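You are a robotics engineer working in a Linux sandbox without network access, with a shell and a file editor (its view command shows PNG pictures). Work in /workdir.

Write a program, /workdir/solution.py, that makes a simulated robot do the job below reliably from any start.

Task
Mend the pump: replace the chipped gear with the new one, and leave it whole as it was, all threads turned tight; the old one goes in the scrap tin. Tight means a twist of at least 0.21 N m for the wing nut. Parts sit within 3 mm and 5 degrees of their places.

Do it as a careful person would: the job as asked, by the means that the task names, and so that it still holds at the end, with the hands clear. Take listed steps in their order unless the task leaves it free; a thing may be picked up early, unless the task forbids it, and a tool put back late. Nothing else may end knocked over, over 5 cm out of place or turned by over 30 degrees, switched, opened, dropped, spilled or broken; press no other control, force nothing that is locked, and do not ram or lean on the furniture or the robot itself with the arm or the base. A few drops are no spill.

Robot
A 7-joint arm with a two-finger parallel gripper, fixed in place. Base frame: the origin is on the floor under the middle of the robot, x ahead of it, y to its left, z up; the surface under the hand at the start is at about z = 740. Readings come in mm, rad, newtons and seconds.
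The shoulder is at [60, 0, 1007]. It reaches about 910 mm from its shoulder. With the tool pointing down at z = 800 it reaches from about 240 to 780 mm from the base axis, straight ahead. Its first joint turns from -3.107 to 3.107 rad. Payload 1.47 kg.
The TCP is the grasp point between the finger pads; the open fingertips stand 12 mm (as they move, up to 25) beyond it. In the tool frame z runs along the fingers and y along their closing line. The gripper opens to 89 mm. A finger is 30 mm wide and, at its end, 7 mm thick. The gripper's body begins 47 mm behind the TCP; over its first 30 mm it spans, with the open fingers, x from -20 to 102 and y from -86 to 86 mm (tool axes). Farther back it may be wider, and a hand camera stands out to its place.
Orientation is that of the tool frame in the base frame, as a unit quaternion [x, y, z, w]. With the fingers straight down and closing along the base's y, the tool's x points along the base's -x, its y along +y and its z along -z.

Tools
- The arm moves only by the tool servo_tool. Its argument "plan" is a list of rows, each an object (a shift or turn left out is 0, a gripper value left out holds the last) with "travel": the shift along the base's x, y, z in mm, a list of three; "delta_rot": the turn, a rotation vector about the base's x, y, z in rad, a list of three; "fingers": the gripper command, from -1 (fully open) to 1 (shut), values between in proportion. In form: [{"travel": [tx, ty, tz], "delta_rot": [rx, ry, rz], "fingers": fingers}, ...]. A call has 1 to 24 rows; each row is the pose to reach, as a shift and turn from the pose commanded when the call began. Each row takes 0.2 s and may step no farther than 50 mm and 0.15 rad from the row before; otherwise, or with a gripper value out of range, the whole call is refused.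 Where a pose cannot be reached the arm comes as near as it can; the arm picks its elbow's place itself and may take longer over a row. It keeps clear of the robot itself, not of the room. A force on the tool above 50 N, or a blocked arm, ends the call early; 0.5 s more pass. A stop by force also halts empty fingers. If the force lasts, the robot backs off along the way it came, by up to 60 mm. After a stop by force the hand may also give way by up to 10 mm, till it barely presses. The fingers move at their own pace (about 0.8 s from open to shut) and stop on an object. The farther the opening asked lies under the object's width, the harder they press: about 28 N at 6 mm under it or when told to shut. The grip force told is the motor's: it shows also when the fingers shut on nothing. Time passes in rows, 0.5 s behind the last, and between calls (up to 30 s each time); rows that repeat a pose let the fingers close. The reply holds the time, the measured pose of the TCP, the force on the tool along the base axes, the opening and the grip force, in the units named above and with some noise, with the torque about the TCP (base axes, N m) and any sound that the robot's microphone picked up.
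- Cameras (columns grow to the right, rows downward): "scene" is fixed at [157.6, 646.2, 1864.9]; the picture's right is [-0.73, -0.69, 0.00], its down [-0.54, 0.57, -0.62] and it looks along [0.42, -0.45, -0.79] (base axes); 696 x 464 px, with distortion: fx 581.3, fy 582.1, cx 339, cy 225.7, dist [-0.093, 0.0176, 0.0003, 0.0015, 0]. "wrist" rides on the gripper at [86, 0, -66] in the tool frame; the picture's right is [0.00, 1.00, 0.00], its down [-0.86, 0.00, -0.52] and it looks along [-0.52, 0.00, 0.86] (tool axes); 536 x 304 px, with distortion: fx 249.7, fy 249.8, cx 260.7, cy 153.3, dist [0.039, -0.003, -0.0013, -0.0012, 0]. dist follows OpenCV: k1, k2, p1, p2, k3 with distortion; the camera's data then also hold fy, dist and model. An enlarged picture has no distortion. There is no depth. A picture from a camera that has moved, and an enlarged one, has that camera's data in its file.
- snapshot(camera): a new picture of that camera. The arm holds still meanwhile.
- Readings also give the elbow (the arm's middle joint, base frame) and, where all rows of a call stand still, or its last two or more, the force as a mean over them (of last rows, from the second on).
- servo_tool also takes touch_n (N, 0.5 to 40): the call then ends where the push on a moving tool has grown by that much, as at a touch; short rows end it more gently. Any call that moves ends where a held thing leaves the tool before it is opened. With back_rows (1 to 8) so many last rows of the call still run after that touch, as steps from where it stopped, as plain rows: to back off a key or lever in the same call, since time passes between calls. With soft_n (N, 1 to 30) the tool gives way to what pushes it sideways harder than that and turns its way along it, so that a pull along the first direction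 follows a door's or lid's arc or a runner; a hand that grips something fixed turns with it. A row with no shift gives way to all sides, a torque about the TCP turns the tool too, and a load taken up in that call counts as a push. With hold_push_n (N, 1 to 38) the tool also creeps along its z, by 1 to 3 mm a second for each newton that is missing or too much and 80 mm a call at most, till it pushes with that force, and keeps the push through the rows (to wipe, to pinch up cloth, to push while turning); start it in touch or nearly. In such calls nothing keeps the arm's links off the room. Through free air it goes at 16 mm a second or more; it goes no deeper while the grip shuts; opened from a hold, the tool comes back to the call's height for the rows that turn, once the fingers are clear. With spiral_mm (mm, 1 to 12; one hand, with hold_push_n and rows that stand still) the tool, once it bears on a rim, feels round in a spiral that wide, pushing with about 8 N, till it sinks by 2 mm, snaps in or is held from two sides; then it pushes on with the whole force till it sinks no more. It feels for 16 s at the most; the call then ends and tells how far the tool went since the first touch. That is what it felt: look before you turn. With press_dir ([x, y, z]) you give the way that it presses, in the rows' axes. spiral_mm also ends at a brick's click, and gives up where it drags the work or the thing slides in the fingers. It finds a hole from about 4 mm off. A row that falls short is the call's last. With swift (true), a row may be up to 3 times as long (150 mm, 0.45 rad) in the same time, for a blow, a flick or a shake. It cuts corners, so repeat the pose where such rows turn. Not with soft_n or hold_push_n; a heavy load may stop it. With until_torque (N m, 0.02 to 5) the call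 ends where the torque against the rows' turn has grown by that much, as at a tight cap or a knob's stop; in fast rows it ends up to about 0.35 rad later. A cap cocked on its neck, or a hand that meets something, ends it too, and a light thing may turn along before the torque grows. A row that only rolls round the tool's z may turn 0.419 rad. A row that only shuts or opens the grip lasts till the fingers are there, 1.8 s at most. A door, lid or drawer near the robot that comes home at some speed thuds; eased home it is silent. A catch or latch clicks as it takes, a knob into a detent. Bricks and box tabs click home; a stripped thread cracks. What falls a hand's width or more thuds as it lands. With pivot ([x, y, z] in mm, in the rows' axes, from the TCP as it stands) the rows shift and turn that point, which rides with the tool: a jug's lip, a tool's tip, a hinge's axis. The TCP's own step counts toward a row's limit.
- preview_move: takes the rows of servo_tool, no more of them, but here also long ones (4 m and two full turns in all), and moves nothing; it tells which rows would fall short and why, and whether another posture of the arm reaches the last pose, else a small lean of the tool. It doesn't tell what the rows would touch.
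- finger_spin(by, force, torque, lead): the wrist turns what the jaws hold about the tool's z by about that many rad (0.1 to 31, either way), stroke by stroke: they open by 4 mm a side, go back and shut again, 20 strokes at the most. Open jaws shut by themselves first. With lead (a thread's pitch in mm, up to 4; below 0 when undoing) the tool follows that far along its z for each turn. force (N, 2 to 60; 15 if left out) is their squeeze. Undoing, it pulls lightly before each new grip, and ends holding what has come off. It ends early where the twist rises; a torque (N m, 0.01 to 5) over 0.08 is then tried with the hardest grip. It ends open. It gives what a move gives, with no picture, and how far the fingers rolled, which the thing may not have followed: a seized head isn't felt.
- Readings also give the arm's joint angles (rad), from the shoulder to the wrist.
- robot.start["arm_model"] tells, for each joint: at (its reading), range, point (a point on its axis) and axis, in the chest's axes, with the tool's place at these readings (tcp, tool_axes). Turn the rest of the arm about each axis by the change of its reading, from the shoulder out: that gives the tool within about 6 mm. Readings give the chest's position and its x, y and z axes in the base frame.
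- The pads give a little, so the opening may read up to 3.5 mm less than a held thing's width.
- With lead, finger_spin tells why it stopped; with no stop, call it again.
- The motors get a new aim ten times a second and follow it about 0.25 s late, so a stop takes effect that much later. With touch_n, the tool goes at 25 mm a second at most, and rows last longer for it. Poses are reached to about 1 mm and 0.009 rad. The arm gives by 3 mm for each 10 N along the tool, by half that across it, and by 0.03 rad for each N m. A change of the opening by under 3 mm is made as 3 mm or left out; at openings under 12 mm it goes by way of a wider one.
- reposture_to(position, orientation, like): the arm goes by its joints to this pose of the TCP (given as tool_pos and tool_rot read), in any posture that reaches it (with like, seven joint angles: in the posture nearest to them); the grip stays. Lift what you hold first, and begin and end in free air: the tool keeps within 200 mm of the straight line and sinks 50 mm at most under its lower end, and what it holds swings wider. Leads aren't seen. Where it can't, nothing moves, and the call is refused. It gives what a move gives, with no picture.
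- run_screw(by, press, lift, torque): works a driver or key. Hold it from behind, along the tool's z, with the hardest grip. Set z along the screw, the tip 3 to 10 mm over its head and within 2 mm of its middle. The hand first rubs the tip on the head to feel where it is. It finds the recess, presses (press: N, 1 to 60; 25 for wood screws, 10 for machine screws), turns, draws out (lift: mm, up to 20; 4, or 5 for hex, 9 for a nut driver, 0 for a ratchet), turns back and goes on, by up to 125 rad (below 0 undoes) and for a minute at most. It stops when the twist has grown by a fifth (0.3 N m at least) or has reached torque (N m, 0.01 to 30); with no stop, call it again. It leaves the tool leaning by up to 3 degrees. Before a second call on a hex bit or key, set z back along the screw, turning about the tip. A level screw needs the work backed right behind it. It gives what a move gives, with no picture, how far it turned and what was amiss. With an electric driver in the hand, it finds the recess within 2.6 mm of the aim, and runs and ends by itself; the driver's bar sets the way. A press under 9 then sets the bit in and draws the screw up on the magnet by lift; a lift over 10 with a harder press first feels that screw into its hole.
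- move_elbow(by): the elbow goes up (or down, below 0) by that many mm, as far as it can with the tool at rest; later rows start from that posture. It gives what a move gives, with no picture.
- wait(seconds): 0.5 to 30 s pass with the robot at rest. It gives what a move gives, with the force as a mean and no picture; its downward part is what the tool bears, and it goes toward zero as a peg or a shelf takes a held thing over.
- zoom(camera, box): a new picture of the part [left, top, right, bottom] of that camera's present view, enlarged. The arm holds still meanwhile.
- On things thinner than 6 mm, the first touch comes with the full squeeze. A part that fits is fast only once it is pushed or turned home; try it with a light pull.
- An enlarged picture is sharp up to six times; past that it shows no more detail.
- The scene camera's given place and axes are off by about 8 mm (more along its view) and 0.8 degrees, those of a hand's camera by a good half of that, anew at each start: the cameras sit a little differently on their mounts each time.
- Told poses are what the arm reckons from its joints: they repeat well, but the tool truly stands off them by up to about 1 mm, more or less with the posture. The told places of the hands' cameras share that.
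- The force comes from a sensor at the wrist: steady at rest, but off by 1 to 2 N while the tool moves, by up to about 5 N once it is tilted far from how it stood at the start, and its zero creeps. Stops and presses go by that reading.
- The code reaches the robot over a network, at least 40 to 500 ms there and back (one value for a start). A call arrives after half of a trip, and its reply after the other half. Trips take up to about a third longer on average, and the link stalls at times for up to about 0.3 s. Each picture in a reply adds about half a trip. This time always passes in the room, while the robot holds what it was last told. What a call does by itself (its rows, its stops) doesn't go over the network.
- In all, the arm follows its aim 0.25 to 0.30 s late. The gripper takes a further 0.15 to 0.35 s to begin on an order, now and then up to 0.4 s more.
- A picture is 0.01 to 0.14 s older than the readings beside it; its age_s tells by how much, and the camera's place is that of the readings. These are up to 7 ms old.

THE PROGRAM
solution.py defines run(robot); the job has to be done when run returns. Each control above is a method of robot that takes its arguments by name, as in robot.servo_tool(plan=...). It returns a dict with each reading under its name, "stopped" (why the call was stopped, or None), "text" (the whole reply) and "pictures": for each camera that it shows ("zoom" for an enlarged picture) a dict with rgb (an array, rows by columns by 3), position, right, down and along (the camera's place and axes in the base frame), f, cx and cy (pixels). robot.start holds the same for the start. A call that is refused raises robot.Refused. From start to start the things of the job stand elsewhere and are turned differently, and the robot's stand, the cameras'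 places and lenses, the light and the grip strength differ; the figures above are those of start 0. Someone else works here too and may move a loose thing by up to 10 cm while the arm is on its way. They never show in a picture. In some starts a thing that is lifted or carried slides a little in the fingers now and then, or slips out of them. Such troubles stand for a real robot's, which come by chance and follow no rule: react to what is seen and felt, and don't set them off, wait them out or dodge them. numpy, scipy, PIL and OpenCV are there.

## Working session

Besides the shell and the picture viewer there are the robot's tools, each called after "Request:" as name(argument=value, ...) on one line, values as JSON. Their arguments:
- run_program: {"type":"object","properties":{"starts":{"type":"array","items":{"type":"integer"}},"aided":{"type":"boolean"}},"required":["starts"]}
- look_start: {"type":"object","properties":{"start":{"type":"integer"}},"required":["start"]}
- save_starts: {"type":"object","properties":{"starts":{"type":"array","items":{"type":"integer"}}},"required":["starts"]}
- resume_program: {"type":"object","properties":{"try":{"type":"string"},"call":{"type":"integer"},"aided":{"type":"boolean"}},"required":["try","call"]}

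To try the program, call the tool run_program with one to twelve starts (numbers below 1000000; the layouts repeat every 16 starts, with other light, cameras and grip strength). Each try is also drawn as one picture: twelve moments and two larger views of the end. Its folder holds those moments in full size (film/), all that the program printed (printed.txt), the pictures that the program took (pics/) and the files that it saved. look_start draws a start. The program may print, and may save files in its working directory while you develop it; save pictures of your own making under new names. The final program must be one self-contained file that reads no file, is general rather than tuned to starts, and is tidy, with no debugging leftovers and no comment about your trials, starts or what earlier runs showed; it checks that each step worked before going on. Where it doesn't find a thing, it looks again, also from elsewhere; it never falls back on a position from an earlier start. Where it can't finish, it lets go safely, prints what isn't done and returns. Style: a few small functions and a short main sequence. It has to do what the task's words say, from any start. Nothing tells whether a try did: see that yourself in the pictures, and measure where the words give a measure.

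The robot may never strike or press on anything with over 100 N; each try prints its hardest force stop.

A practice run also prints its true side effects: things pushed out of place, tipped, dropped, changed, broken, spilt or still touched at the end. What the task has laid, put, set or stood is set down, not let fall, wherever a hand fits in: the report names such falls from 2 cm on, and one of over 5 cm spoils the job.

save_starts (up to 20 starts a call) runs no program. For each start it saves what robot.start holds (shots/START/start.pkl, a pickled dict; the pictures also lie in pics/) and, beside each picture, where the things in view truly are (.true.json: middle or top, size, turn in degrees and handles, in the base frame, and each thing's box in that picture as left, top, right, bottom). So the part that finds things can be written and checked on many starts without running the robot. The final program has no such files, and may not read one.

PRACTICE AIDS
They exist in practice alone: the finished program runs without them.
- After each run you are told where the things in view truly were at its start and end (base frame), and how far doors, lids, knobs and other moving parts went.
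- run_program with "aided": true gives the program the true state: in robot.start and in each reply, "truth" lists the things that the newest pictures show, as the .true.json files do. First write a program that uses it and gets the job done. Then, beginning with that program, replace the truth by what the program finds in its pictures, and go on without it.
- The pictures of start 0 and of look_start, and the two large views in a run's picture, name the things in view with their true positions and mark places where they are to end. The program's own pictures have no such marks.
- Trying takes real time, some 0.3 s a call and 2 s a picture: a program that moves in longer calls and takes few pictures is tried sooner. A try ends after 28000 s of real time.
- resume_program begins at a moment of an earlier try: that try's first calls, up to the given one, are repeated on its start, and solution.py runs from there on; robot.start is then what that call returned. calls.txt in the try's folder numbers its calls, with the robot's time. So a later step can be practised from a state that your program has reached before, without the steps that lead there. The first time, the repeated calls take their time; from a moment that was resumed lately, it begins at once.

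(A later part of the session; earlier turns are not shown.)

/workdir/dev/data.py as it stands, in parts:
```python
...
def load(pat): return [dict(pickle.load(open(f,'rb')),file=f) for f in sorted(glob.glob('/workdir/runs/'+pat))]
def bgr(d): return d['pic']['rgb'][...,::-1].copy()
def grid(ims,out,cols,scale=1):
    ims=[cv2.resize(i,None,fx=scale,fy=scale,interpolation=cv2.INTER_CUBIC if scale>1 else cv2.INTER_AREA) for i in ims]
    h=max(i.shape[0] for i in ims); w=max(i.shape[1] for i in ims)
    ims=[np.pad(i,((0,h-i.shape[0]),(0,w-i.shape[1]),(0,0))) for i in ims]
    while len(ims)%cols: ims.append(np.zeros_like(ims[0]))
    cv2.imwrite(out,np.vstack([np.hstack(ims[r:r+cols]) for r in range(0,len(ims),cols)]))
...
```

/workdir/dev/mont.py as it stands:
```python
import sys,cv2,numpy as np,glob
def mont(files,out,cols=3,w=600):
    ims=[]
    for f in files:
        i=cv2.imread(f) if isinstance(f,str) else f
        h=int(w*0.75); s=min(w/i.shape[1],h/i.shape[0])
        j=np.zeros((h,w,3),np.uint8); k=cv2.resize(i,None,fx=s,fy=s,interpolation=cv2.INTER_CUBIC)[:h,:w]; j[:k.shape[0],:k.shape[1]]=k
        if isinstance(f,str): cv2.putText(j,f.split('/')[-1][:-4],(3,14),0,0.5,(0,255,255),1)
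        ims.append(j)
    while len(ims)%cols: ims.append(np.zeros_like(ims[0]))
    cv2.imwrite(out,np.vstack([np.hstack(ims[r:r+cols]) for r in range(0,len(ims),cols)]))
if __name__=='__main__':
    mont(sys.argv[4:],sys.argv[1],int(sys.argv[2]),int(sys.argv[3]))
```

```bash
cd /workdir; cut -c1-210 runs/013_start0/log.txt | sed -n '1,150p'
```

```text
#1   411.8; p: [584.5, 179.2, 895.3]; F: [0.0, -0.6, -0.1]; T: [0.08, -0.01, -0.01]; gap: 88.8; gf: 0.0 yaw -89.7
      T drive gear (585.0, 197.0, 809.0) -90.0 0
      T new gear (545.0, -81.0, 774.0) -129.0 0
      T pump cover (416.0, 219.0, 750.0) -90.0 0
      T belt pulley (519.0, 369.0, 766.0) -90.0 0
      T wing nut (420.0, 329.0, 749.0) 90.0 0
      T wing nut (420.0, 379.0, 749.0) 90.0 0
      T yellow shaft cap (501.0, 305.0, 760.0) -90.0 0
      T pump body (585.0, 180.0, 784.0) -90.0 0
      T pump parts board (625.0, 180.0, 751.0) -90.0 0
      T scrap tin (690.0, -70.0, 767.0) -90.0 0
      T gear pump leaflet (893.0, 167.0, 873.0) -90.0 0
#3   416.1; p: [584.7, 161.2, 896.1]; F: [-0.3, -0.3, 0.0]; T: [0.02, -0.07, 0.01]; gap: 88.8; gf: 0.1 yaw -0.1
#4   417.1; p: [584.2, 161.8, 881.2]; F: [-0.2, -0.1, 0.6]; T: [0.03, -0.05, 0.0]; gap: 88.8; gf: 0.0 yaw 0.3
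      T chipped gear (690.0, -70.0, 778.0) -72.0 0
== pick new gear
#7   422.0; p: [544.2, -81.3, 896.6]; F: [0.4, -0.1, 0.5]; T: [0.01, 0.06, 0.0]; gap: 25.6; gf: 0.2 yaw -90.0
#8   423.1; p: [544.3, -80.7, 848.5]; F: [0.2, -0.1, 0.0]; T: [0.01, 0.01, 0.0]; gap: 25.6; gf: 0.1 yaw -89.9
#10   424.9; p: [544.2, -81.3, 808.1]; F: [0.4, -0.2, 0.0]; T: [0.02, 0.04, 0.01]; gap: 25.6; gf: 0.0 yaw -89.9
#11   426.4; p: [544.4, -81.2, 808.3]; F: [0.6, -0.4, -0.2]; mean force: [0.41, -0.13, -0.16]; T: [0.03, 0.01, 0.0]; gap: 9.9; gf: 28.0 yaw -89.8
      T new gear (544.0, -81.0, 774.0) -129.0 1
#13   428.1; p: [544.5, -81.4, 828.5]; F: [-0.1, -0.4, -1.7]; T: [0.04, -0.03, -0.01]; gap: 9.9; gf: 27.6 yaw -89.9
#14   429.2; p: [544.6, -80.4, 896.1]; F: [-0.4, -0.4, -1.3]; T: [0.04, -0.08, -0.02]; gap: 9.9; gf: 28.0 yaw -89.9
#15   431.3; p: [504.7, 180.0, 896.4]; F: [0.3, -0.6, -1.5]; T: [0.07, 0.01, 0.0]; gap: 9.9; gf: 28.0 yaw -90.0
      T new gear (505.0, 181.0, 862.0) -129.0 1
   in hand [  0.3   1.  -34.4] -0.6806784082777884 1
#17   433.3; p: [584.7, 162.2, 856.7]; F: [0.0, -0.2, -1.3]; T: [0.01, -0.02, 0.0]; gap: 9.9; gf: 28.1 yaw -104.9
      T new gear (585.0, 162.0, 822.0) -144.0 1
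#19  {'touch_n': 4} 437.1; p: [584.6, 162.0, 822.3]; F: [0.8, 0.0, 0.0]; T: [0.0, 0.06, 0.0]; gap: 9.9; gf: 28.0; stopped in row 14: touch; online yaw -104.9
      T new gear (585.0, 162.0, 788.0) -144.0 0
#21   439.0; p: [584.1, 161.8, 883.0]; F: [0.5, -0.5, 0.1]; T: [0.04, 0.04, 0.0]; gap: 23.9; gf: 0.0 yaw -104.9
== pick pump cover
#23   442.0; p: [414.8, 219.4, 894.7]; F: [0.1, -0.1, 0.4]; T: [0.0, 0.0, 0.0]; gap: 73.6; gf: 0.1 yaw -89.7
#24   443.3; p: [415.6, 220.0, 804.1]; F: [0.6, -0.1, 0.3]; T: [0.01, 0.07, 0.0]; gap: 73.6; gf: 0.0 yaw -89.7
#26   445.0; p: [415.0, 218.6, 763.3]; F: [0.0, -0.5, 0.2]; T: [0.07, -0.02, 0.0]; gap: 73.6; gf: 0.0 yaw -89.7
#27   447.1; p: [415.1, 218.6, 763.5]; F: [0.3, -0.1, 0.2]; mean force: [0.02, -0.18, 0.69]; T: [0.05, -0.04, -0.03]; gap: 58.0; gf: 27.8 yaw -89.7
      T pump cover (415.0, 219.0, 750.0) -90.0 0
#29   448.8; p: [415.2, 218.4, 783.5]; F: [-0.1, -0.3, -1.5]; T: [0.02, -0.05, -0.01]; gap: 58.0; gf: 28.0 yaw -89.7
#30   450.1; p: [415.0, 217.7, 893.9]; F: [0.0, -0.2, -1.9]; T: [0.0, -0.01, 0.0]; gap: 58.0; gf: 27.4 yaw -89.8
      T pump cover (415.0, 219.0, 882.0) -90.0 0
   in hand [  0.    1.3 -11.9] -0.002828852427532169 0
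#32   452.4; p: [584.8, 179.8, 882.2]; F: [0.5, -0.1, -1.8]; T: [0.0, 0.06, 0.0]; gap: 58.0; gf: 27.9 yaw -89.7
      T pump cover (585.0, 180.0, 869.0) -90.0 0
#34  {'touch_n': 4} 458.3; p: [584.5, 179.6, 817.7]; F: [-0.2, -0.4, -1.6]; T: [0.05, -0.05, 0.01]; gap: 58.0; gf: 27.5; stopped in row 24: touch; online yaw -89.7
      T drive gear (585.0, 198.0, 809.0) -90.0 0
      T pump cover (585.0, 180.0, 804.0) -90.0 0
#36   460.2; p: [584.6, 180.0, 877.7]; F: [0.3, -0.2, -0.1]; T: [0.0, 0.05, -0.01]; gap: 75.6; gf: 0.2 yaw -89.7
== pick wing nut
#38   463.8; p: [419.7, 329.2, 894.5]; F: [0.3, -0.2, -0.3]; T: [0.02, 0.02, 0.0]; gap: 18.3; gf: 0.1 yaw -89.8
#39   464.9; p: [419.3, 331.0, 817.1]; F: [0.0, -0.3, -0.3]; T: [0.05, -0.01, 0.0]; gap: 18.3; gf: 0.0 yaw -89.7
#41   466.7; p: [419.4, 329.0, 777.3]; F: [-0.4, -0.3, 0.0]; T: [0.04, -0.07, 0.0]; gap: 18.3; gf: 0.0 yaw -89.7
#42   468.2; p: [419.4, 328.9, 777.3]; F: [-0.3, -0.1, 0.1]; mean force: [-0.17, -0.19, 0.06]; T: [0.01, -0.07, 0.0]; gap: 3.2; gf: 25.4 yaw -89.7
      T wing nut (420.0, 329.0, 749.0) 90.0 2
#44   469.9; p: [419.3, 328.6, 796.9]; F: [0.0, -0.2, -0.4]; T: [0.02, -0.02, -0.01]; gap: 3.2; gf: 25.4 yaw -89.8
#45   471.2; p: [419.5, 328.5, 895.1]; F: [0.7, -0.7, 0.1]; T: [0.09, 0.08, 0.0]; gap: 3.2; gf: 25.4 yaw -89.8
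      T wing nut (420.0, 329.0, 867.0) 90.0 2
   in hand [  0.5   0.5 -28.1] 3.1387638011622605 2
#47   473.6; p: [584.7, 231.7, 858.3]; F: [-0.1, 0.1, -0.6]; T: [-0.01, -0.03, 0.0]; gap: 3.2; gf: 25.6 yaw -89.8
      T wing nut (585.0, 232.0, 830.0) 90.0 1
#49  {'touch_n': 2} 476.2; p: [584.4, 231.7, 847.5]; F: [0.0, -0.3, 0.4]; T: [0.04, -0.05, 0.0]; gap: 3.2; gf: 25.2; stopped in row 9: touch; online yaw -89.7
      T drive gear (584.0, 198.0, 809.0) -90.0 0
      T wing nut (584.0, 232.0, 819.0) 90.0 0
      T pump body (584.0, 180.0, 784.0) -90.0 0
#51   477.4; p: [584.4, 231.7, 847.5]; F: [0.1, -0.1, 0.1]; T: [0.02, -0.02, 0.01]; gap: 3.2; gf: 25.3 yaw -89.7
#52  {'until_torque': 0.15} 479.7; p: [584.5, 232.7, 846.8]; F: [-2.1, 1.9, -0.2]; T: [0.16, 0.03, 0.02]; gap: 3.2; gf: 25.4 yaw 89.8
#53   480.9; p: [584.5, 232.8, 846.8]; F: [0.2, 3.0, -4.9]; mean force: [0.35, 3.04, -4.85]; T: [0.13, -0.05, 0.03]; gap: 3.2; gf: 25.8 yaw -270.2
      T wing nut (584.0, 232.0, 818.0) -90.0 0
#55   482.1; p: [584.5, 232.8, 846.8]; F: [-2.2, 1.6, 0.1]; T: [0.15, 0.03, 0.02]; gap: 3.2; gf: 24.8 yaw -270.2
#56   486.7; p: [584.5, 232.3, 846.5]; F: [0.7, 0.0, -0.1]; mean force: [0.33, 0.01, -0.12]; T: [0.01, -0.02, -0.01]; gap: 3.2; gf: 25.8 yaw -449.7
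#57   487.6; p: [584.5, 232.3, 846.5]; F: [0.6, -0.2, -0.3]; T: [0.04, -0.04, -0.01]; gap: 3.2; gf: 25.4 yaw -89.7
#58  {'until_torque': 0.15} 490.0; p: [584.4, 231.9, 845.9]; F: [0.7, 0.1, 0.2]; T: [0.06, 0.0, 0.01]; gap: 3.2; gf: 26.1 yaw -269.8
#59   491.3; p: [584.4, 231.9, 845.9]; F: [3.0, 1.0, -4.8]; mean force: [2.75, 1.02, -4.83]; T: [0.11, 0.01, -0.01]; gap: 3.2; gf: 25.5 yaw -269.7
      T wing nut (584.0, 232.0, 818.0) 90.0 0
#61   492.5; p: [584.4, 231.9, 845.9]; F: [-0.1, -0.1, 0.0]; T: [0.05, 0.03, -0.02]; gap: 3.2; gf: 24.8 yaw -269.7
#62   497.1; p: [584.4, 231.5, 845.9]; F: [-1.0, -0.7, -0.5]; mean force: [-0.56, -0.47, -0.43]; T: [0.06, 0.06, 0.01]; gap: 3.2; gf: 25.4 yaw -449.8
#63   498.0; p: [584.4, 231.5, 845.9]; F: [-1.8, -0.6, -0.4]; T: [0.05, 0.01, 0.02]; gap: 3.2; gf: 25.3 yaw -89.8
#64  {'until_torque': 0.15} 500.6; p: [584.4, 232.9, 845.3]; F: [-2.9, 1.1, 0.1]; T: [0.19, 0.08, 0.03]; gap: 3.2; gf: 25.3 yaw -270.0
#65   501.9; p: [584.4, 232.9, 845.3]; F: [0.0, 2.4, -5.2]; mean force: [-0.02, 2.5, -5.12]; T: [0.19, 0.0, 0.02]; gap: 3.2; gf: 25.3 yaw -270.0
      T wing nut (584.0, 232.0, 817.0) -90.0 0
#67   503.0; p: [584.4, 232.9, 845.3]; F: [-1.6, 1.6, 0.0]; T: [0.19, 0.04, 0.02]; gap: 3.2; gf: 25.6 yaw -270.0
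#68   507.6; p: [584.2, 232.0, 845.8]; F: [-0.8, -0.6, 0.1]; mean force: [-0.26, -0.12, -0.08]; T: [0.02, 0.07, -0.03]; gap: 3.2; gf: 25.9 yaw -449.7
#69   508.5; p: [584.2, 231.9, 845.8]; F: [-1.3, -0.2, 0.1]; T: [-0.02, 0.05, -0.02]; gap: 3.2; gf: 25.6 yaw -89.7
#70  {'until_torque': 0.15} 510.9; p: [584.3, 232.6, 845.1]; F: [-1.9, 2.3, 0.4]; T: [0.05, 0.07, 0.03]; gap: 3.2; gf: 25.5 yaw -269.9
#71   515.2; p: [584.3, 232.3, 845.5]; F: [0.0, -0.3, -0.2]; mean force: [0.04, -0.17, -0.17]; T: [0.04, 0.02, 0.02]; gap: 3.2; gf: 25.6 yaw -449.8
#72   516.1; p: [584.3, 232.3, 845.5]; F: [-1.0, -0.9, 2.1]; T: [0.03, 0.0, 0.02]; gap: 3.2; gf: 25.4 yaw -89.8
#73  {'until_torque': 0.15} 518.4; p: [584.4, 232.1, 845.0]; F: [0.1, 0.4, 0.0]; T: [0.02, -0.01, 0.03]; gap: 3.2; gf: 25.4 yaw -269.8
#74   522.9; p: [584.4, 231.8, 844.8]; F: [0.1, -0.6, 0.1]; mean force: [-0.03, -0.42, -0.18]; T: [0.06, 0.05, 0.01]; gap: 3.2; gf: 25.6 yaw -449.9
#75   523.7; p: [584.4, 231.8, 844.8]; F: [-1.0, -1.4, 1.8]; T: [0.09, 0.02, 0.0]; gap: 3.2; gf: 25.3 yaw -89.9
#76  {'until_torque': 0.15} 526.0; p: [584.2, 232.6, 844.1]; F: [-2.3, 1.3, 0.3]; T: [0.2, -0.02, -0.01]; gap: 3.2; gf: 25.4 yaw -269.8
#77   530.4; p: [584.4, 232.0, 844.5]; F: [0.0, 0.1, 0.1]; mean force: [-0.25, -0.24, 0.13]; T: [-0.04, 0.01, 0.02]; gap: 3.2; gf: 25.8 yaw -449.8
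#78   531.3; p: [584.4, 232.0, 844.5]; F: [-0.7, -0.7, 1.9]; T: [0.0, 0.03, 0.03]; gap: 3.2; gf: 25.0 yaw -89.8
#79  {'until_torque': 0.15} 533.6; p: [584.5, 232.2, 843.9]; F: [-1.1, 1.5, 0.0]; T: [-0.01, 0.02, 0.03]; gap: 3.2; gf: 25.0 yaw -270.0
#80   537.9; p: [584.5, 232.0, 844.2]; F: [-1.5, 0.0, -0.1]; mean force: [-0.68, -0.06, -0.07]; T: [0.05, -0.04, -0.01]; gap: 3.2; gf: 25.8 yaw -450.0
#81   538.9; p: [584.5, 232.0, 844.2]; F: [-1.6, -0.3, 2.0]; T: [0.03, -0.03, -0.01]; gap: 3.2; gf: 25.0 yaw -90.0
#82  {'until_torque': 0.15} 541.2; p: [584.5, 232.1, 843.6]; F: [-0.3, 0.1, 0.3]; T: [0.06, -0.04, 0.0]; gap: 3.2; gf: 25.3 yaw -269.8
#83   545.8; p: [584.5, 232.2, 843.4]; F: [-0.7, 0.0, 0.1]; mean force: [-0.19, -0.2, -0.08]; T: [-0.02, -0.04, 0.02]; gap: 3.2; gf: 25.8 yaw -449.8
#84   546.7; p: [584.5, 232.2, 843.4]; F: [-1.6, -0.7, 1.9]; T: [0.0, -0.03, 0.02]; gap: 3.2; gf: 24.8 yaw -89.8
#85  {'until_torque': 0.15} 549.0; p: [584.3, 231.8, 842.9]; F: [0.4, -0.5, 0.0]; T: [-0.01, 0.05, -0.01]; gap: 3.2; gf: 26.2 yaw -270.0
#86   553.4; p: [584.4, 231.5, 842.7]; F: [-0.8, -0.6, -0.1]; mean force: [-0.25, -0.33, -0.16]; T: [0.05, 0.02, 0.02]; gap: 3.2; gf: 25.4 yaw -450.0
#87   554.3; p: [584.5, 231.5, 842.7]; F: [-1.1, -0.7, 0.1]; T: [0.09, 0.01, 0.03]; gap: 3.2; gf: 24.8 yaw -90.0
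#88  {'until_torque': 0.15} 556.6; p: [584.5, 232.7, 842.0]; F: [-2.1, 1.4, -0.2]; T: [0.24, 0.05, 0.03]; gap: 3.2; gf: 25.5 yaw -269.8
#89   561.0; p: [584.4, 231.6, 842.1]; F: [-1.4, -0.5, -0.2]; mean force: [-0.55, -0.46, 0.02]; T: [0.01, 0.03, 0.02]; gap: 3.2; gf: 25.2 yaw -449.5
#90   561.9; p: [584.4, 231.6, 842.1]; F: [-1.3, -0.8, 2.0]; T: [0.02, 0.05, 0.03]; gap: 3.2; gf: 25.2 yaw -89.6
#91   563.0; p: [584.3, 231.6, 842.0]; F: [-0.7, 0.1, 2.4]; T: [-0.02, -0.01, -0.02]; gap: 3.2; gf: 25.3 yaw -101.0
#92   564.1; p: [584.3, 231.7, 842.0]; F: [-0.9, -0.2, 3.0]; T: [0.0, 0.03, 0.03]; gap: 3.2; gf: 25.5 yaw -112.2
#93   565.2; p: [584.2, 231.7, 841.9]; F: [-0.9, -0.8, 2.8]; T: [0.05, 0.06, 0.04]; gap: 3.2; gf: 25.6 yaw -123.5
#94   566.3; p: [584.1, 231.8, 841.9]; F: [0.2, -0.1, 0.0]; T: [0.03, 0.0, 0.01]; gap: 3.2; gf: 25.1 yaw -135.0
#95   567.4; p: [584.1, 231.9, 841.9]; F: [-2.4, -1.9, 0.9]; T: [0.09, -0.04, 0.02]; gap: 3.2; gf: 25.2 yaw -146.2
#96   568.5; p: [584.0, 232.0, 841.8]; F: [-0.2, 0.5, 0.1]; T: [0.01, -0.01, -0.02]; gap: 3.2; gf: 25.4 yaw -157.2
#97   569.6; p: [584.0, 232.0, 841.8]; F: [-2.1, 1.3, -0.1]; T: [0.06, -0.04, 0.02]; gap: 3.2; gf: 25.4 yaw -168.3
#98   570.7; p: [584.1, 232.0, 842.1]; F: [-2.2, 1.4, 0.0]; T: [0.05, -0.03, 0.02]; gap: 3.2; gf: 25.3 yaw -179.9
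#99   571.8; p: [584.1, 232.1, 842.0]; F: [-2.8, 1.3, 0.1]; T: [0.08, -0.1, 0.03]; gap: 3.2; gf: 25.4 yaw -191.1
#100   572.9; p: [584.1, 232.2, 842.0]; F: [-2.6, 0.7, 0.1]; T: [0.09, -0.05, 0.03]; gap: 3.2; gf: 25.7 yaw -202.3
#101   574.0; p: [584.1, 232.3, 841.9]; F: [-2.7, 1.2, 0.1]; T: [0.03, -0.06, 0.03]; gap: 3.2; gf: 25.3 yaw -213.5
#102   575.1; p: [584.2, 232.3, 841.9]; F: [-2.7, 1.4, 0.2]; T: [0.06, -0.03, 0.03]; gap: 3.2; gf: 25.9 yaw -224.8
#103   576.2; p: [584.3, 232.4, 841.9]; F: [-2.4, 1.5, 0.0]; T: [0.05, -0.01, 0.02]; gap: 3.2; gf: 25.2 yaw -235.9
#104   577.3; p: [584.5, 232.4, 841.8]; F: [-2.3, 1.3, -0.1]; T: [0.01, -0.05, 0.03]; gap: 3.2; gf: 25.0 yaw -247.6
#105   578.4; p: [584.5, 232.5, 841.8]; F: [-2.8, 1.3, 0.1]; T: [0.22, -0.03, 0.0]; gap: 3.2; gf: 25.1 yaw -258.6
#106   579.5; p: [584.5, 232.8, 841.8]; F: [-2.4, 1.3, 0.1]; T: [0.06, -0.03, 0.02]; gap: 3.2; gf: 25.6 yaw -269.8
#107   584.1; p: [584.4, 232.4, 841.8]; F: [0.3, -0.1, -0.1]; mean force: [0.04, -0.21, -0.08]; T: [0.02, -0.01, -0.01]; gap: 3.2; gf: 25.8 yaw -449.6
#108   585.0; p: [584.4, 232.4, 841.8]; F: [0.1, -0.3, -0.3]; T: [0.06, -0.04, -0.01]; gap: 3.2; gf: 25.4 yaw -89.6
#109   586.0; p: [584.4, 232.4, 841.8]; F: [-0.1, -0.6, 0.1]; T: [0.09, -0.05, 0.0]; gap: 3.2; gf: 25.1 yaw -101.3
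#110   587.1; p: [584.5, 232.4, 841.8]; F: [-0.1, -0.3, 0.5]; T: [0.06, -0.06, 0.03]; gap: 3.2; gf: 25.3 yaw -112.4
#111   588.2; p: [584.5, 232.4, 841.7]; F: [0.0, -0.4, 0.0]; T: [0.05, -0.01, -0.01]; gap: 3.2; gf: 25.7 yaw -123.7
#112   589.4; p: [584.5, 232.4, 841.7]; F: [-0.2, -0.3, 0.4]; T: [0.03, -0.05, -0.02]; gap: 3.2; gf: 25.5 yaw -135.0
#113   590.5; p: [584.6, 232.3, 841.6]; F: [-0.1, -0.4, 0.1]; T: [0.06, -0.06, 0.01]; gap: 3.2; gf: 25.5 yaw -146.2
#114   591.6; p: [584.6, 232.3, 841.6]; F: [-0.1, 0.1, 0.1]; T: [0.02, -0.03, -0.01]; gap: 3.2; gf: 24.8 yaw -157.2
#115   592.7; p: [584.9, 232.0, 841.6]; F: [-0.3, 0.1, 0.2]; T: [0.05, -0.08, -0.02]; gap: 3.2; gf: 25.6 yaw -168.7
#116   593.8; p: [584.9, 232.0, 841.5]; F: [-0.3, -0.1, -0.2]; T: [0.01, -0.03, 0.01]; gap: 3.2; gf: 25.3 yaw -179.8
#117   594.9; p: [584.9, 232.0, 841.5]; F: [-0.6, -1.0, 0.1]; T: [0.12, -0.09, -0.01]; gap: 3.2; gf: 25.5 yaw -191.1
#118   596.0; p: [584.8, 231.9, 841.5]; F: [0.5, -0.6, 0.4]; T: [0.09, 0.08, -0.01]; gap: 3.2; gf: 25.5 yaw -202.3
#119   597.1; p: [584.8, 231.9, 841.4]; F: [0.0, 0.2, 0.2]; T: [-0.01, -0.02, -0.02]; gap: 3.2; gf: 25.3 yaw -213.8
#120   598.2; p: [584.8, 231.9, 841.4]; F: [0.1, 0.2, -0.1]; T: [0.0, 0.01, -0.02]; gap: 3.2; gf: 24.6 yaw -224.7
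#121   599.3; p: [584.7, 231.9, 841.3]; F: [0.1, -0.5, 0.3]; T: [0.1, 0.0, 0.01]; gap: 3.2; gf: 25.2 yaw -236.1
#122   600.4; p: [584.7, 231.9, 841.3]; F: [-0.1, 0.1, 0.1]; T: [0.01, -0.04, 0.0]; gap: 3.2; gf: 25.1 yaw -247.4
#123   601.5; p: [584.8, 232.0, 841.3]; F: [-0.1, -1.0, -0.3]; T: [0.19, 0.02, 0.0]; gap: 3.2; gf: 25.8 yaw -258.6
#124   602.5; p: [584.8, 231.9, 841.2]; F: [-0.2, -0.9, -0.3]; T: [0.13, -0.05, 0.02]; gap: 3.2; gf: 25.1 yaw -269.8
#125   606.9; p: [584.7, 231.7, 841.8]; F: [-0.7, -0.5, 0.2]; mean force: [-0.33, -0.47, 0.01]; T: [0.05, -0.08, 0.02]; gap: 3.2; gf: 25.3 yaw -449.8
#126   607.8; p: [584.7, 231.7, 841.8]; F: [-0.6, -0.7, 0.3]; T: [0.07, -0.04, 0.02]; gap: 3.2; gf: 25.6 yaw -89.8
#127   608.9; p: [584.7, 231.7, 841.8]; F: [0.3, 0.0, -0.2]; T: [0.19, -0.08, 0.09]; gap: 3.2; gf: 25.8 yaw -100.9
#128   610.2; p: [584.6, 231.7, 841.8]; F: [-0.9, -1.8, 1.1]; mean force: [-0.09, -0.8, 0.5]; T: [0.14, 0.0, 0.08]; gap: 3.2; gf: 26.0 yaw -102.6
#129   611.5; p: [584.6, 231.7, 841.8]; F: [-0.3, -0.2, 0.1]; mean force: [-0.3, -0.43, 0.25]; T: [0.02, -0.06, 0.12]; gap: 3.2; gf: 24.8 yaw -104.3
#130   612.8; p: [584.6, 231.6, 841.8]; F: [0.0, -0.8, 0.2]; mean force: [0.04, -0.65, 0.05]; T: [0.07, -0.01, 0.16]; gap: 3.2; gf: 25.4 yaw -105.9
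#131   614.1; p: [584.6, 231.7, 841.8]; F: [0.0, -0.1, -0.2]; mean force: [-0.44, -0.91, -0.09]; T: [-0.09, -0.07, 0.14]; gap: 3.2; gf: 24.9 yaw -107.8
#132   615.5; p: [584.6, 231.7, 841.8]; F: [0.4, -0.7, -0.2]; mean force: [0.05, -0.67, 0.35]; T: [0.22, -0.08, 0.15]; gap: 3.2; gf: 25.0 yaw -109.4
#133   616.8; p: [584.6, 231.7, 841.8]; F: [0.1, -0.6, 0.1]; mean force: [-0.43, -0.8, 0.59]; T: [0.14, -0.1, 0.17]; gap: 3.2; gf: 25.2 yaw -111.2
#134   618.1; p: [584.6, 231.7, 841.8]; F: [-1.5, -1.6, 1.4]; mean force: [-0.63, -0.58, 0.46]; T: [0.08, -0.06, 0.15]; gap: 3.2; gf: 25.7 yaw -112.7
#135   619.4; p: [584.6, 231.7, 841.8]; F: [-1.1, -1.1, 0.9]; mean force: [-0.27, -0.31, 0.2]; T: [-0.04, 0.03, 0.17]; gap: 3.2; gf: 25.2 yaw -114.5
#136   620.7; p: [584.6, 231.7, 841.8]; F: [0.6, -0.3, -0.2]; mean force: [0.41, -0.52, 0.4]; T: [-0.14, 0.1, 0.21]; gap: 3.2; gf: 25.4 yaw -116.2
#137   622.0; p: [584.6, 231.8, 841.8]; F: [1.6, 0.5, -0.1]; mean force: [0.17, -0.95, 0.48]; T: [-0.01, -0.03, 0.27]; gap: 3.6; gf: 24.8 yaw -118.0
```

```bash
cd /workdir; cut -c1-230 runs/013_start0/log.txt | sed -n '151,300p' | awk 'NR<45 || !/gf: 2[456].* yaw -[12][0-9][0-9]/' | head -120
```

```text
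#138   623.3; p: [584.6, 231.8, 841.8]; F: [-1.0, -1.7, 1.8]; mean force: [-0.12, -0.65, 0.86]; T: [-0.05, 0.07, 0.21]; gap: 3.6; gf: 25.2 yaw -119.6
#139   624.6; p: [584.6, 231.8, 841.8]; F: [0.0, -0.5, 0.0]; mean force: [0.09, -0.48, 0.44]; T: [-0.07, 0.05, 0.26]; gap: 3.6; gf: 24.8 yaw -121.2
#140   625.9; p: [584.6, 231.8, 841.8]; F: [0.1, 0.0, 0.1]; mean force: [-0.05, -0.39, 0.53]; T: [0.02, -0.03, 0.28]; gap: 3.6; gf: 25.8 yaw -122.9
#141   627.2; p: [584.6, 231.8, 841.8]; F: [1.6, 1.1, 0.3]; mean force: [-0.02, -0.33, 0.72]; T: [-0.13, 0.02, 0.32]; gap: 3.6; gf: 25.5 yaw -124.5
#142   628.4; p: [584.6, 231.8, 841.8]; F: [1.6, 0.5, 0.2]; mean force: [0.03, -0.83, 0.86]; T: [-0.01, -0.02, 0.36]; gap: 3.6; gf: 25.2 yaw -126.4
#143   629.7; p: [584.5, 231.9, 841.8]; F: [-0.6, -1.3, 1.2]; mean force: [0.02, -0.97, 0.7]; T: [-0.04, 0.02, 0.3]; gap: 3.6; gf: 25.1 yaw -128.0
#144   631.0; p: [584.5, 231.9, 841.8]; F: [-1.1, -2.0, 1.6]; mean force: [0.17, -1.07, 0.91]; T: [0.13, -0.04, 0.34]; gap: 3.6; gf: 25.3 yaw -129.7
#145   632.3; p: [584.5, 231.9, 841.7]; F: [-1.3, -1.6, 2.2]; mean force: [0.28, -0.75, 0.95]; T: [0.0, 0.02, 0.38]; gap: 3.6; gf: 25.0 yaw -131.3
#146   633.6; p: [584.8, 231.6, 870.5]; F: [0.0, -0.8, 0.0]; T: [0.09, -0.03, 0.0]; gap: 14.0; gf: 0.1 yaw -131.8
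      T wing nut (585.0, 232.0, 813.0) 49.0 0
== pick wing nut
#148   636.8; p: [418.7, 380.0, 895.1]; F: [-0.4, -0.8, 0.0]; T: [0.1, -0.07, -0.01]; gap: 18.8; gf: 0.1 yaw -89.9
#149   637.9; p: [420.4, 380.2, 817.7]; F: [0.0, -0.2, 0.6]; T: [0.03, -0.03, 0.0]; gap: 18.8; gf: 0.1 yaw -90.0
#151   639.6; p: [419.8, 379.0, 777.4]; F: [0.1, -0.3, 0.0]; T: [0.03, -0.01, 0.01]; gap: 18.8; gf: 0.1 yaw -90.0
#152   641.1; p: [419.8, 379.0, 777.4]; F: [0.0, -0.6, -0.2]; mean force: [0.22, -0.4, -0.06]; T: [0.06, -0.02, 0.01]; gap: 3.2; gf: 25.5 yaw -90.0
      T wing nut (420.0, 379.0, 749.0) 90.0 1
#154   642.9; p: [419.5, 378.9, 797.5]; F: [0.2, -0.8, -0.3]; T: [0.11, 0.0, -0.01]; gap: 3.2; gf: 25.4 yaw -90.0
#155   644.2; p: [419.1, 378.4, 894.4]; F: [0.5, -0.6, -0.1]; T: [0.06, 0.03, -0.01]; gap: 3.2; gf: 25.8 yaw -89.9
      T wing nut (419.0, 379.0, 866.0) 90.0 1
   in hand [ -0.1   0.6 -28.4] 3.1401792262632653 1
#157   647.1; p: [584.4, 127.9, 857.9]; F: [-0.3, -0.6, -0.3]; T: [0.08, -0.07, 0.01]; gap: 3.2; gf: 25.5 yaw -89.9
      T wing nut (584.0, 128.0, 830.0) 90.0 1
#159  {'touch_n': 2} 649.2; p: [584.5, 127.8, 851.8]; F: [0.1, -0.5, -0.4]; T: [0.03, -0.03, 0.0]; gap: 3.2; gf: 26.1; stopped in row 6: touch; online yaw -89.9
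      T wing nut (584.0, 128.0, 824.0) 90.0 1
#161   650.3; p: [584.7, 127.9, 852.0]; F: [0.0, -0.4, -0.3]; T: [0.04, -0.04, 0.0]; gap: 3.2; gf: 25.4 yaw -89.9
#162  {'until_torque': 0.15} 652.6; p: [584.6, 128.2, 852.0]; F: [-0.3, -0.1, -0.4]; T: [0.04, -0.04, 0.0]; gap: 3.2; gf: 24.9 yaw -270.0
#163   653.9; p: [584.4, 128.4, 854.2]; F: [0.0, -0.5, -0.6]; mean force: [-0.13, -0.58, -0.52]; T: [0.05, -0.03, 0.0]; gap: 3.2; gf: 25.2 yaw -269.8
      T wing nut (585.0, 127.0, 826.0) -90.0 0
#165   655.0; p: [584.4, 128.4, 851.6]; F: [-0.1, -0.6, -0.2]; T: [0.1, -0.07, 0.0]; gap: 3.2; gf: 25.3 yaw -269.8
#166   659.4; p: [584.5, 128.6, 851.6]; F: [0.2, -0.5, -0.6]; mean force: [0.17, -0.38, -0.36]; T: [0.07, -0.06, 0.0]; gap: 2.0; gf: 24.4 yaw -449.8
#167   660.3; p: [584.5, 128.5, 851.6]; F: [-1.8, 0.3, 2.0]; T: [0.08, 0.01, -0.02]; gap: 2.0; gf: 23.9 yaw -89.7
#168  {'until_torque': 0.15} 662.6; p: [585.0, 127.2, 850.7]; F: [0.1, -0.4, -0.1]; T: [0.04, -0.02, 0.01]; gap: 0.0; gf: 22.2; stopped in row 8: the held thing left the tool; the commanded pose is now the measured one yaw -269.7
#169   663.9; p: [585.0, 127.1, 850.6]; F: [0.1, -0.3, -0.2]; mean force: [-0.07, -0.51, -0.08]; T: [0.04, -0.01, 0.0]; gap: 0.0; gf: 22.9 yaw -271.3
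#170   665.2; p: [585.0, 127.1, 850.7]; F: [0.1, -0.4, 0.3]; mean force: [0.11, -0.4, 0.15]; T: [0.05, -0.01, 0.0]; gap: 0.0; gf: 22.5 yaw -273.1
#171   666.5; p: [585.0, 127.1, 850.7]; F: [0.0, -0.6, -0.2]; mean force: [-0.07, -0.67, -0.25]; T: [0.08, -0.03, 0.0]; gap: 0.0; gf: 22.5 yaw -274.9
#172   667.8; p: [585.0, 127.2, 850.7]; F: [-0.4, -0.4, 0.2]; mean force: [-0.18, -0.5, -0.09]; T: [0.04, -0.09, 0.0]; gap: 0.0; gf: 22.8 yaw -276.6
#173   669.1; p: [585.0, 127.2, 850.7]; F: [-0.4, -0.5, -0.3]; mean force: [-0.16, -0.3, -0.19]; T: [0.05, -0.08, 0.01]; gap: 0.0; gf: 22.9 yaw -278.2
#174   670.4; p: [585.0, 127.2, 850.7]; F: [0.1, -0.7, 0.0]; mean force: [-0.02, -0.57, -0.14]; T: [0.08, -0.01, 0.01]; gap: 0.0; gf: 23.0 yaw -279.9
#175   671.7; p: [585.0, 127.2, 850.7]; F: [0.0, -0.4, -0.6]; mean force: [0.06, -0.52, -0.36]; T: [0.05, -0.03, 0.01]; gap: 0.0; gf: 22.5 yaw -281.8
#176   673.0; p: [585.0, 127.3, 850.7]; F: [-0.1, -0.4, 0.1]; mean force: [-0.14, -0.38, 0.08]; T: [0.04, -0.03, -0.01]; gap: 0.0; gf: 22.3 yaw -283.4
#177   674.2; p: [585.0, 127.3, 850.7]; F: [-0.3, -0.1, 0.2]; mean force: [-0.2, -0.05, 0.06]; T: [0.0, -0.07, 0.0]; gap: 0.0; gf: 22.9 yaw -285.2
#178   675.5; p: [585.0, 127.3, 850.8]; F: [-0.2, -0.6, -0.3]; mean force: [-0.21, -0.5, -0.15]; T: [0.07, -0.05, 0.0]; gap: 0.0; gf: 23.0 yaw -286.7
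#179   676.9; p: [585.0, 127.3, 850.8]; F: [0.0, -0.4, 0.2]; mean force: [-0.11, -0.34, 0.08]; T: [0.04, -0.03, 0.0]; gap: 0.0; gf: 22.8 yaw -288.5
#180   678.1; p: [585.0, 127.3, 850.8]; F: [0.1, -0.2, -0.3]; mean force: [0.07, -0.07, -0.14]; T: [0.02, -0.02, 0.0]; gap: 0.0; gf: 22.6 yaw -290.4
#181   679.4; p: [585.0, 127.3, 850.8]; F: [0.4, -0.8, -0.3]; mean force: [0.15, -0.55, -0.37]; T: [0.1, 0.03, -0.01]; gap: 0.0; gf: 22.4 yaw -292.0
#182   680.7; p: [585.0, 127.3, 850.8]; F: [0.0, -0.7, -0.4]; mean force: [-0.02, -0.58, -0.19]; T: [0.08, -0.03, 0.01]; gap: 0.0; gf: 22.8 yaw -293.8
#183   682.0; p: [585.0, 127.3, 850.8]; F: [0.1, -0.4, 0.1]; mean force: [0.08, -0.54, 0.06]; T: [0.03, -0.01, -0.01]; gap: 0.0; gf: 22.9 yaw -295.3
#184   683.4; p: [585.0, 127.3, 850.8]; F: [-0.3, -0.5, -0.2]; mean force: [-0.09, -0.57, -0.05]; T: [0.05, -0.07, 0.0]; gap: 0.0; gf: 23.5 yaw -297.1
#185   684.6; p: [585.0, 127.3, 850.8]; F: [0.2, -0.2, -0.4]; mean force: [-0.14, -0.29, -0.06]; T: [0.01, 0.0, 0.0]; gap: 0.0; gf: 22.7 yaw -298.9
#186   686.0; p: [585.0, 127.3, 850.9]; F: [0.4, -0.4, -0.3]; mean force: [0.31, -0.28, -0.17]; T: [0.04, 0.03, 0.01]; gap: 0.0; gf: 22.9 yaw -300.7
#187   687.2; p: [585.0, 127.3, 850.9]; F: [-0.2, -0.2, -0.4]; mean force: [0.12, -0.16, -0.33]; T: [0.02, -0.07, 0.0]; gap: 0.0; gf: 22.7 yaw -302.4
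#188   688.5; p: [585.0, 127.3, 850.9]; F: [0.3, -0.1, -0.2]; mean force: [0.13, -0.16, -0.23]; T: [0.01, 0.03, 0.0]; gap: 0.0; gf: 22.8 yaw -303.9
#189   689.9; p: [585.0, 127.3, 850.9]; F: [0.2, -0.5, 0.0]; mean force: [0.09, -0.41, -0.11]; T: [0.06, 0.01, -0.01]; gap: 0.0; gf: 22.6 yaw -305.7
#190   691.1; p: [585.0, 127.3, 850.9]; F: [0.2, -0.2, -0.2]; mean force: [0.12, -0.12, -0.12]; T: [0.01, 0.01, 0.0]; gap: 0.0; gf: 23.0 yaw -307.5
#191   692.4; p: [585.0, 127.3, 850.9]; F: [-0.1, -0.2, -0.3]; mean force: [0.12, -0.23, -0.28]; T: [0.02, -0.05, 0.01]; gap: 0.0; gf: 22.5 yaw -309.3
#192   693.7; p: [585.0, 127.3, 850.9]; F: [0.0, 0.2, -0.2]; mean force: [-0.1, 0.01, -0.11]; T: [-0.06, -0.03, 0.0]; gap: 0.0; gf: 23.4 yaw -310.8
#193   695.0; p: [585.0, 127.3, 850.9]; F: [0.2, -0.2, -0.7]; mean force: [0.24, -0.26, -0.5]; T: [0.01, 0.0, 0.0]; gap: 0.0; gf: 22.9 yaw -312.6
#194   696.7; p: [584.0, 127.0, 880.3]; F: [0.0, -0.2, -0.1]; T: [0.03, -0.02, 0.01]; gap: 14.0; gf: 0.0 yaw -312.6
      T belt pulley (520.0, 369.0, 766.0) -90.0 0
      T wing nut (585.0, 128.0, 819.0) 150.0 0
== pick belt pulley
#196   703.5; p: [533.7, 318.2, 894.7]; F: [0.2, -0.2, -0.1]; T: [0.01, 0.0, 0.0]; gap: 72.4; gf: 0.0 yaw -137.8
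#197   705.4; p: [519.8, 370.4, 895.6]; F: [0.4, -0.3, -0.5]; T: [0.03, 0.02, 0.0]; gap: 72.4; gf: 0.1 yaw -90.2
#198   706.6; p: [519.3, 370.0, 826.1]; F: [0.4, -0.3, -0.4]; T: [0.03, 0.04, 0.0]; gap: 72.4; gf: 0.0 yaw -90.2
#200   708.4; p: [519.6, 368.8, 785.8]; F: [0.1, -0.2, 0.3]; T: [0.02, -0.01, 0.01]; gap: 72.4; gf: 0.0 yaw -90.3
#201   710.4; p: [519.5, 368.7, 785.8]; F: [0.3, -0.2, 0.3]; mean force: [0.19, -0.19, 0.16]; T: [-0.01, 0.03, 0.01]; gap: 56.0; gf: 28.1 yaw -90.3
#203   712.1; p: [520.0, 369.5, 806.4]; F: [0.5, -0.5, -2.5]; T: [0.05, 0.04, 0.0]; gap: 56.0; gf: 28.3 yaw -90.3
#204   713.5; p: [519.5, 368.0, 894.4]; F: [0.4, -0.4, -2.6]; T: [0.03, 0.03, 0.0]; gap: 56.0; gf: 27.9 yaw -90.3
      T belt pulley (520.0, 369.0, 875.0) -90.0 0
   in hand [  0.5   1.  -19.4] 0.005657693536297526 0
#206   715.8; p: [584.7, 197.3, 891.7]; F: [-0.1, 0.0, -2.0]; T: [-0.02, -0.04, 0.0]; gap: 56.0; gf: 27.7 yaw -90.3
      T belt pulley (585.0, 198.0, 872.0) -90.0 0
#208  {'touch_n': 4} 720.3; p: [584.8, 197.5, 847.4]; F: [0.0, -0.1, -2.2]; T: [-0.01, -0.04, 0.01]; gap: 56.0; gf: 28.4; stopped in row 17: touch; online yaw -90.2
      T belt pulley (585.0, 198.0, 828.0) -90.0 0
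#210   722.9; p: [584.5, 198.0, 907.2]; F: [-0.5, -0.5, -0.9]; T: [0.04, -0.09, 0.01]; gap: 75.6; gf: 0.1 yaw -90.2
== pick yellow shaft cap
#212   725.6; p: [500.1, 304.5, 895.6]; F: [0.0, -0.6, -0.3]; T: [0.07, -0.04, 0.01]; gap: 37.7; gf: 0.0 yaw -90.3
#213   726.8; p: [499.6, 304.7, 819.6]; F: [0.0, -0.2, -0.1]; T: [0.01, -0.04, 0.01]; gap: 37.7; gf: 0.0 yaw -90.2
#215   728.6; p: [501.1, 304.6, 779.7]; F: [-0.3, -0.3, -0.4]; T: [0.02, -0.08, 0.01]; gap: 37.7; gf: 0.1 yaw -90.2
#216   730.1; p: [501.0, 304.5, 779.6]; F: [0.1, -0.2, -1.0]; mean force: [-0.01, -0.26, -0.35]; T: [0.02, -0.02, 0.01]; gap: 21.6; gf: 27.7 yaw -90.2
#218   731.8; p: [500.8, 304.4, 800.0]; F: [0.0, -0.3, -0.6]; T: [0.02, -0.04, 0.01]; gap: 21.6; gf: 28.1 yaw -90.3
#219   733.1; p: [500.3, 304.5, 894.2]; F: [0.3, -0.7, -0.3]; T: [0.09, 0.02, 0.02]; gap: 21.6; gf: 27.6 yaw -90.3
      T yellow shaft cap (501.0, 306.0, 876.0) -90.0 0
   in hand [  0.7   1.5 -18.2] 0.005657693536297526 0
#221   735.3; p: [584.7, 198.0, 883.7]; F: [0.1, 0.0, 0.1]; T: [-0.02, -0.03, 0.0]; gap: 21.6; gf: 27.5 yaw -90.2
      T yellow shaft cap (585.0, 199.0, 864.0) -90.0 0
#223  {'touch_n': 3} 737.4; p: [584.7, 197.6, 877.0]; F: [-0.2, -0.5, -0.1]; T: [0.0, -0.05, 0.01]; gap: 21.6; gf: 28.3; stopped in row 6: touch; online yaw -90.3
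#224   738.5; p: [584.8, 197.7, 877.5]; F: [-0.1, -0.6, 0.2]; mean force: [-0.09, -0.61, -0.02]; T: [0.0, -0.02, 0.0]; gap: 21.6; gf: 28.2 yaw -90.2
      T yellow shaft cap (585.0, 198.0, 858.0) -90.0 0
#226  {'touch_n': 10} 741.0; p: [585.5, 197.7, 871.6]; F: [-1.0, -0.5, 1.0]; T: [-0.03, -0.04, 0.01]; gap: 21.6; gf: 28.0; stopped in row 7: touch; online yaw -90.2
#227   742.0; p: [585.6, 197.7, 871.6]; F: [-0.8, -0.2, 0.9]; mean force: [-0.68, -0.46, 1.03]; T: [-0.05, -0.03, 0.01]; gap: 21.6; gf: 28.0 yaw -90.2
      T yellow shaft cap (586.0, 198.0, 852.0) -90.0 0
#229  {'touch_n': 10} 743.9; p: [585.1, 197.6, 870.2]; F: [-0.4, -0.9, -1.4]; T: [-0.03, 0.06, 0.01]; gap: 21.6; gf: 27.8; heard: snap; stopped in row 5: touch; online yaw -90.3
#230   745.0; p: [585.0, 197.5, 870.4]; F: [-0.1, -0.7, -2.4]; mean force: [-0.2, -0.74, -2.11]; T: [0.0, 0.05, 0.01]; gap: 21.6; gf: 28.7 yaw -90.2
      T yellow shaft cap (585.0, 198.0, 851.0) -90.0 0
#232  {'touch_n': 10} 747.0; p: [585.0, 197.5, 870.2]; F: [-0.4, -1.2, -0.1]; T: [0.06, 0.05, 0.01]; gap: 21.6; gf: 27.9; stopped in row 5: touch; online yaw -90.2
#233   748.0; p: [585.1, 197.5, 870.2]; F: [-0.2, -1.0, -0.3]; mean force: [-0.42, -1.04, -0.24]; T: [0.02, 0.06, 0.0]; gap: 21.6; gf: 27.6 yaw -90.2
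#235   750.0; p: [584.6, 198.1, 910.5]; F: [-0.3, -0.1, -0.1]; T: [-0.02, -0.07, -0.01]; gap: 39.6; gf: 0.1 yaw -90.2
#236   751.5; p: [434.1, 179.8, 949.8]; F: [-0.6, -0.2, -0.1]; T: [0.0, -0.1, 0.0]; gap: 39.6; gf: 0.0 yaw -90.3
```

View /workdir/runs/013_start0/film.png

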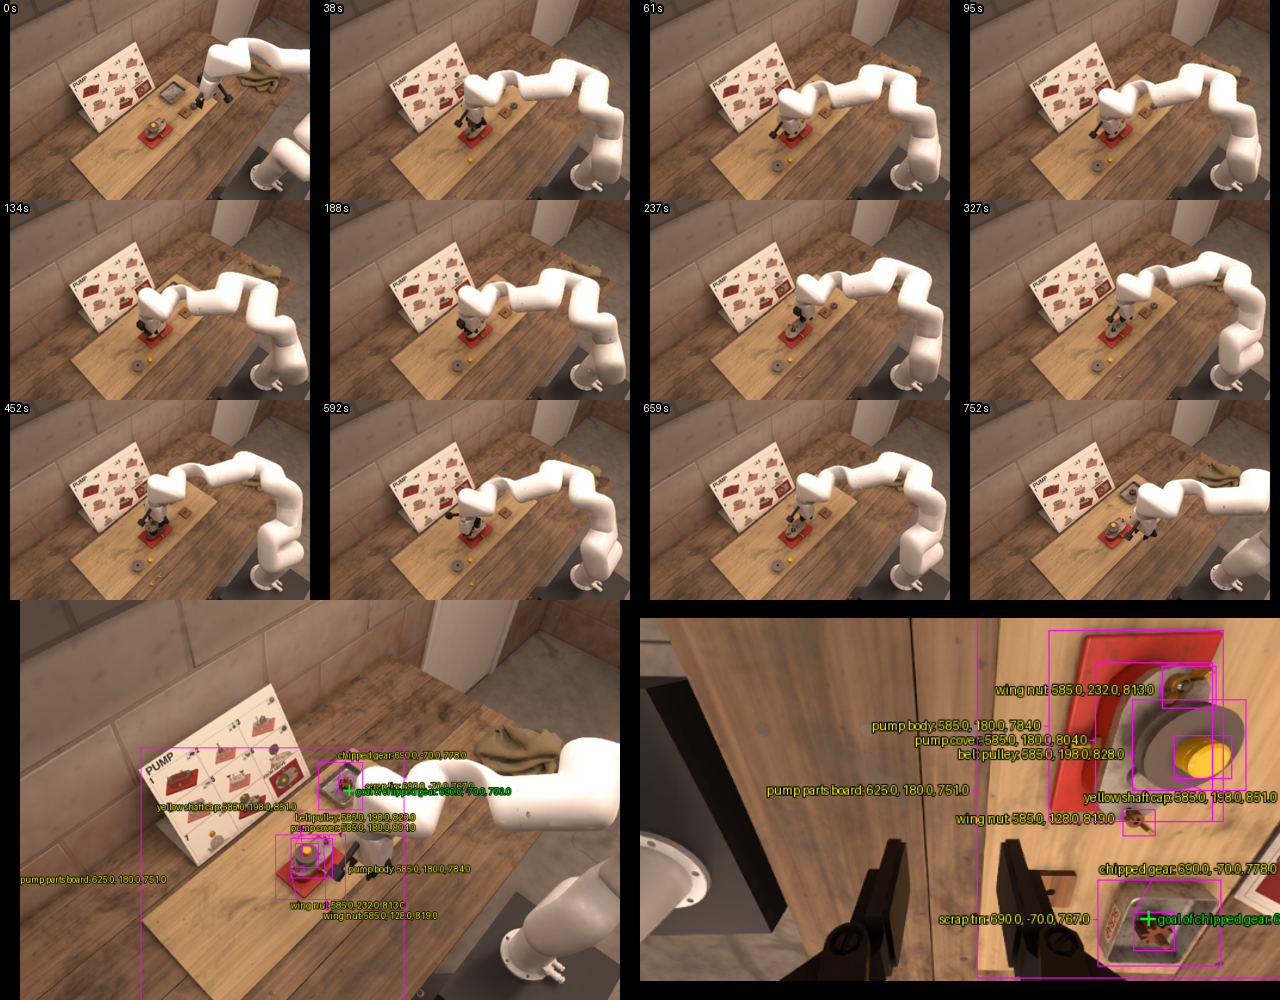

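```bash
cd /workdir/dev; python - <<'E'
from data import *
ds=load('013_start0/d*.pkl')
ims=[]
for d in ds:
    im=bgr(d); cv2.putText(im,d['file'].split('/')[-1],(4,14),0,.5,(0,255,0)); ims.append(im)
print(len(ims))
grid(ims[:20],'m1.png',4,.9); grid(ims[20:],'m2.png',5,.72)
E
```

```text
46
```

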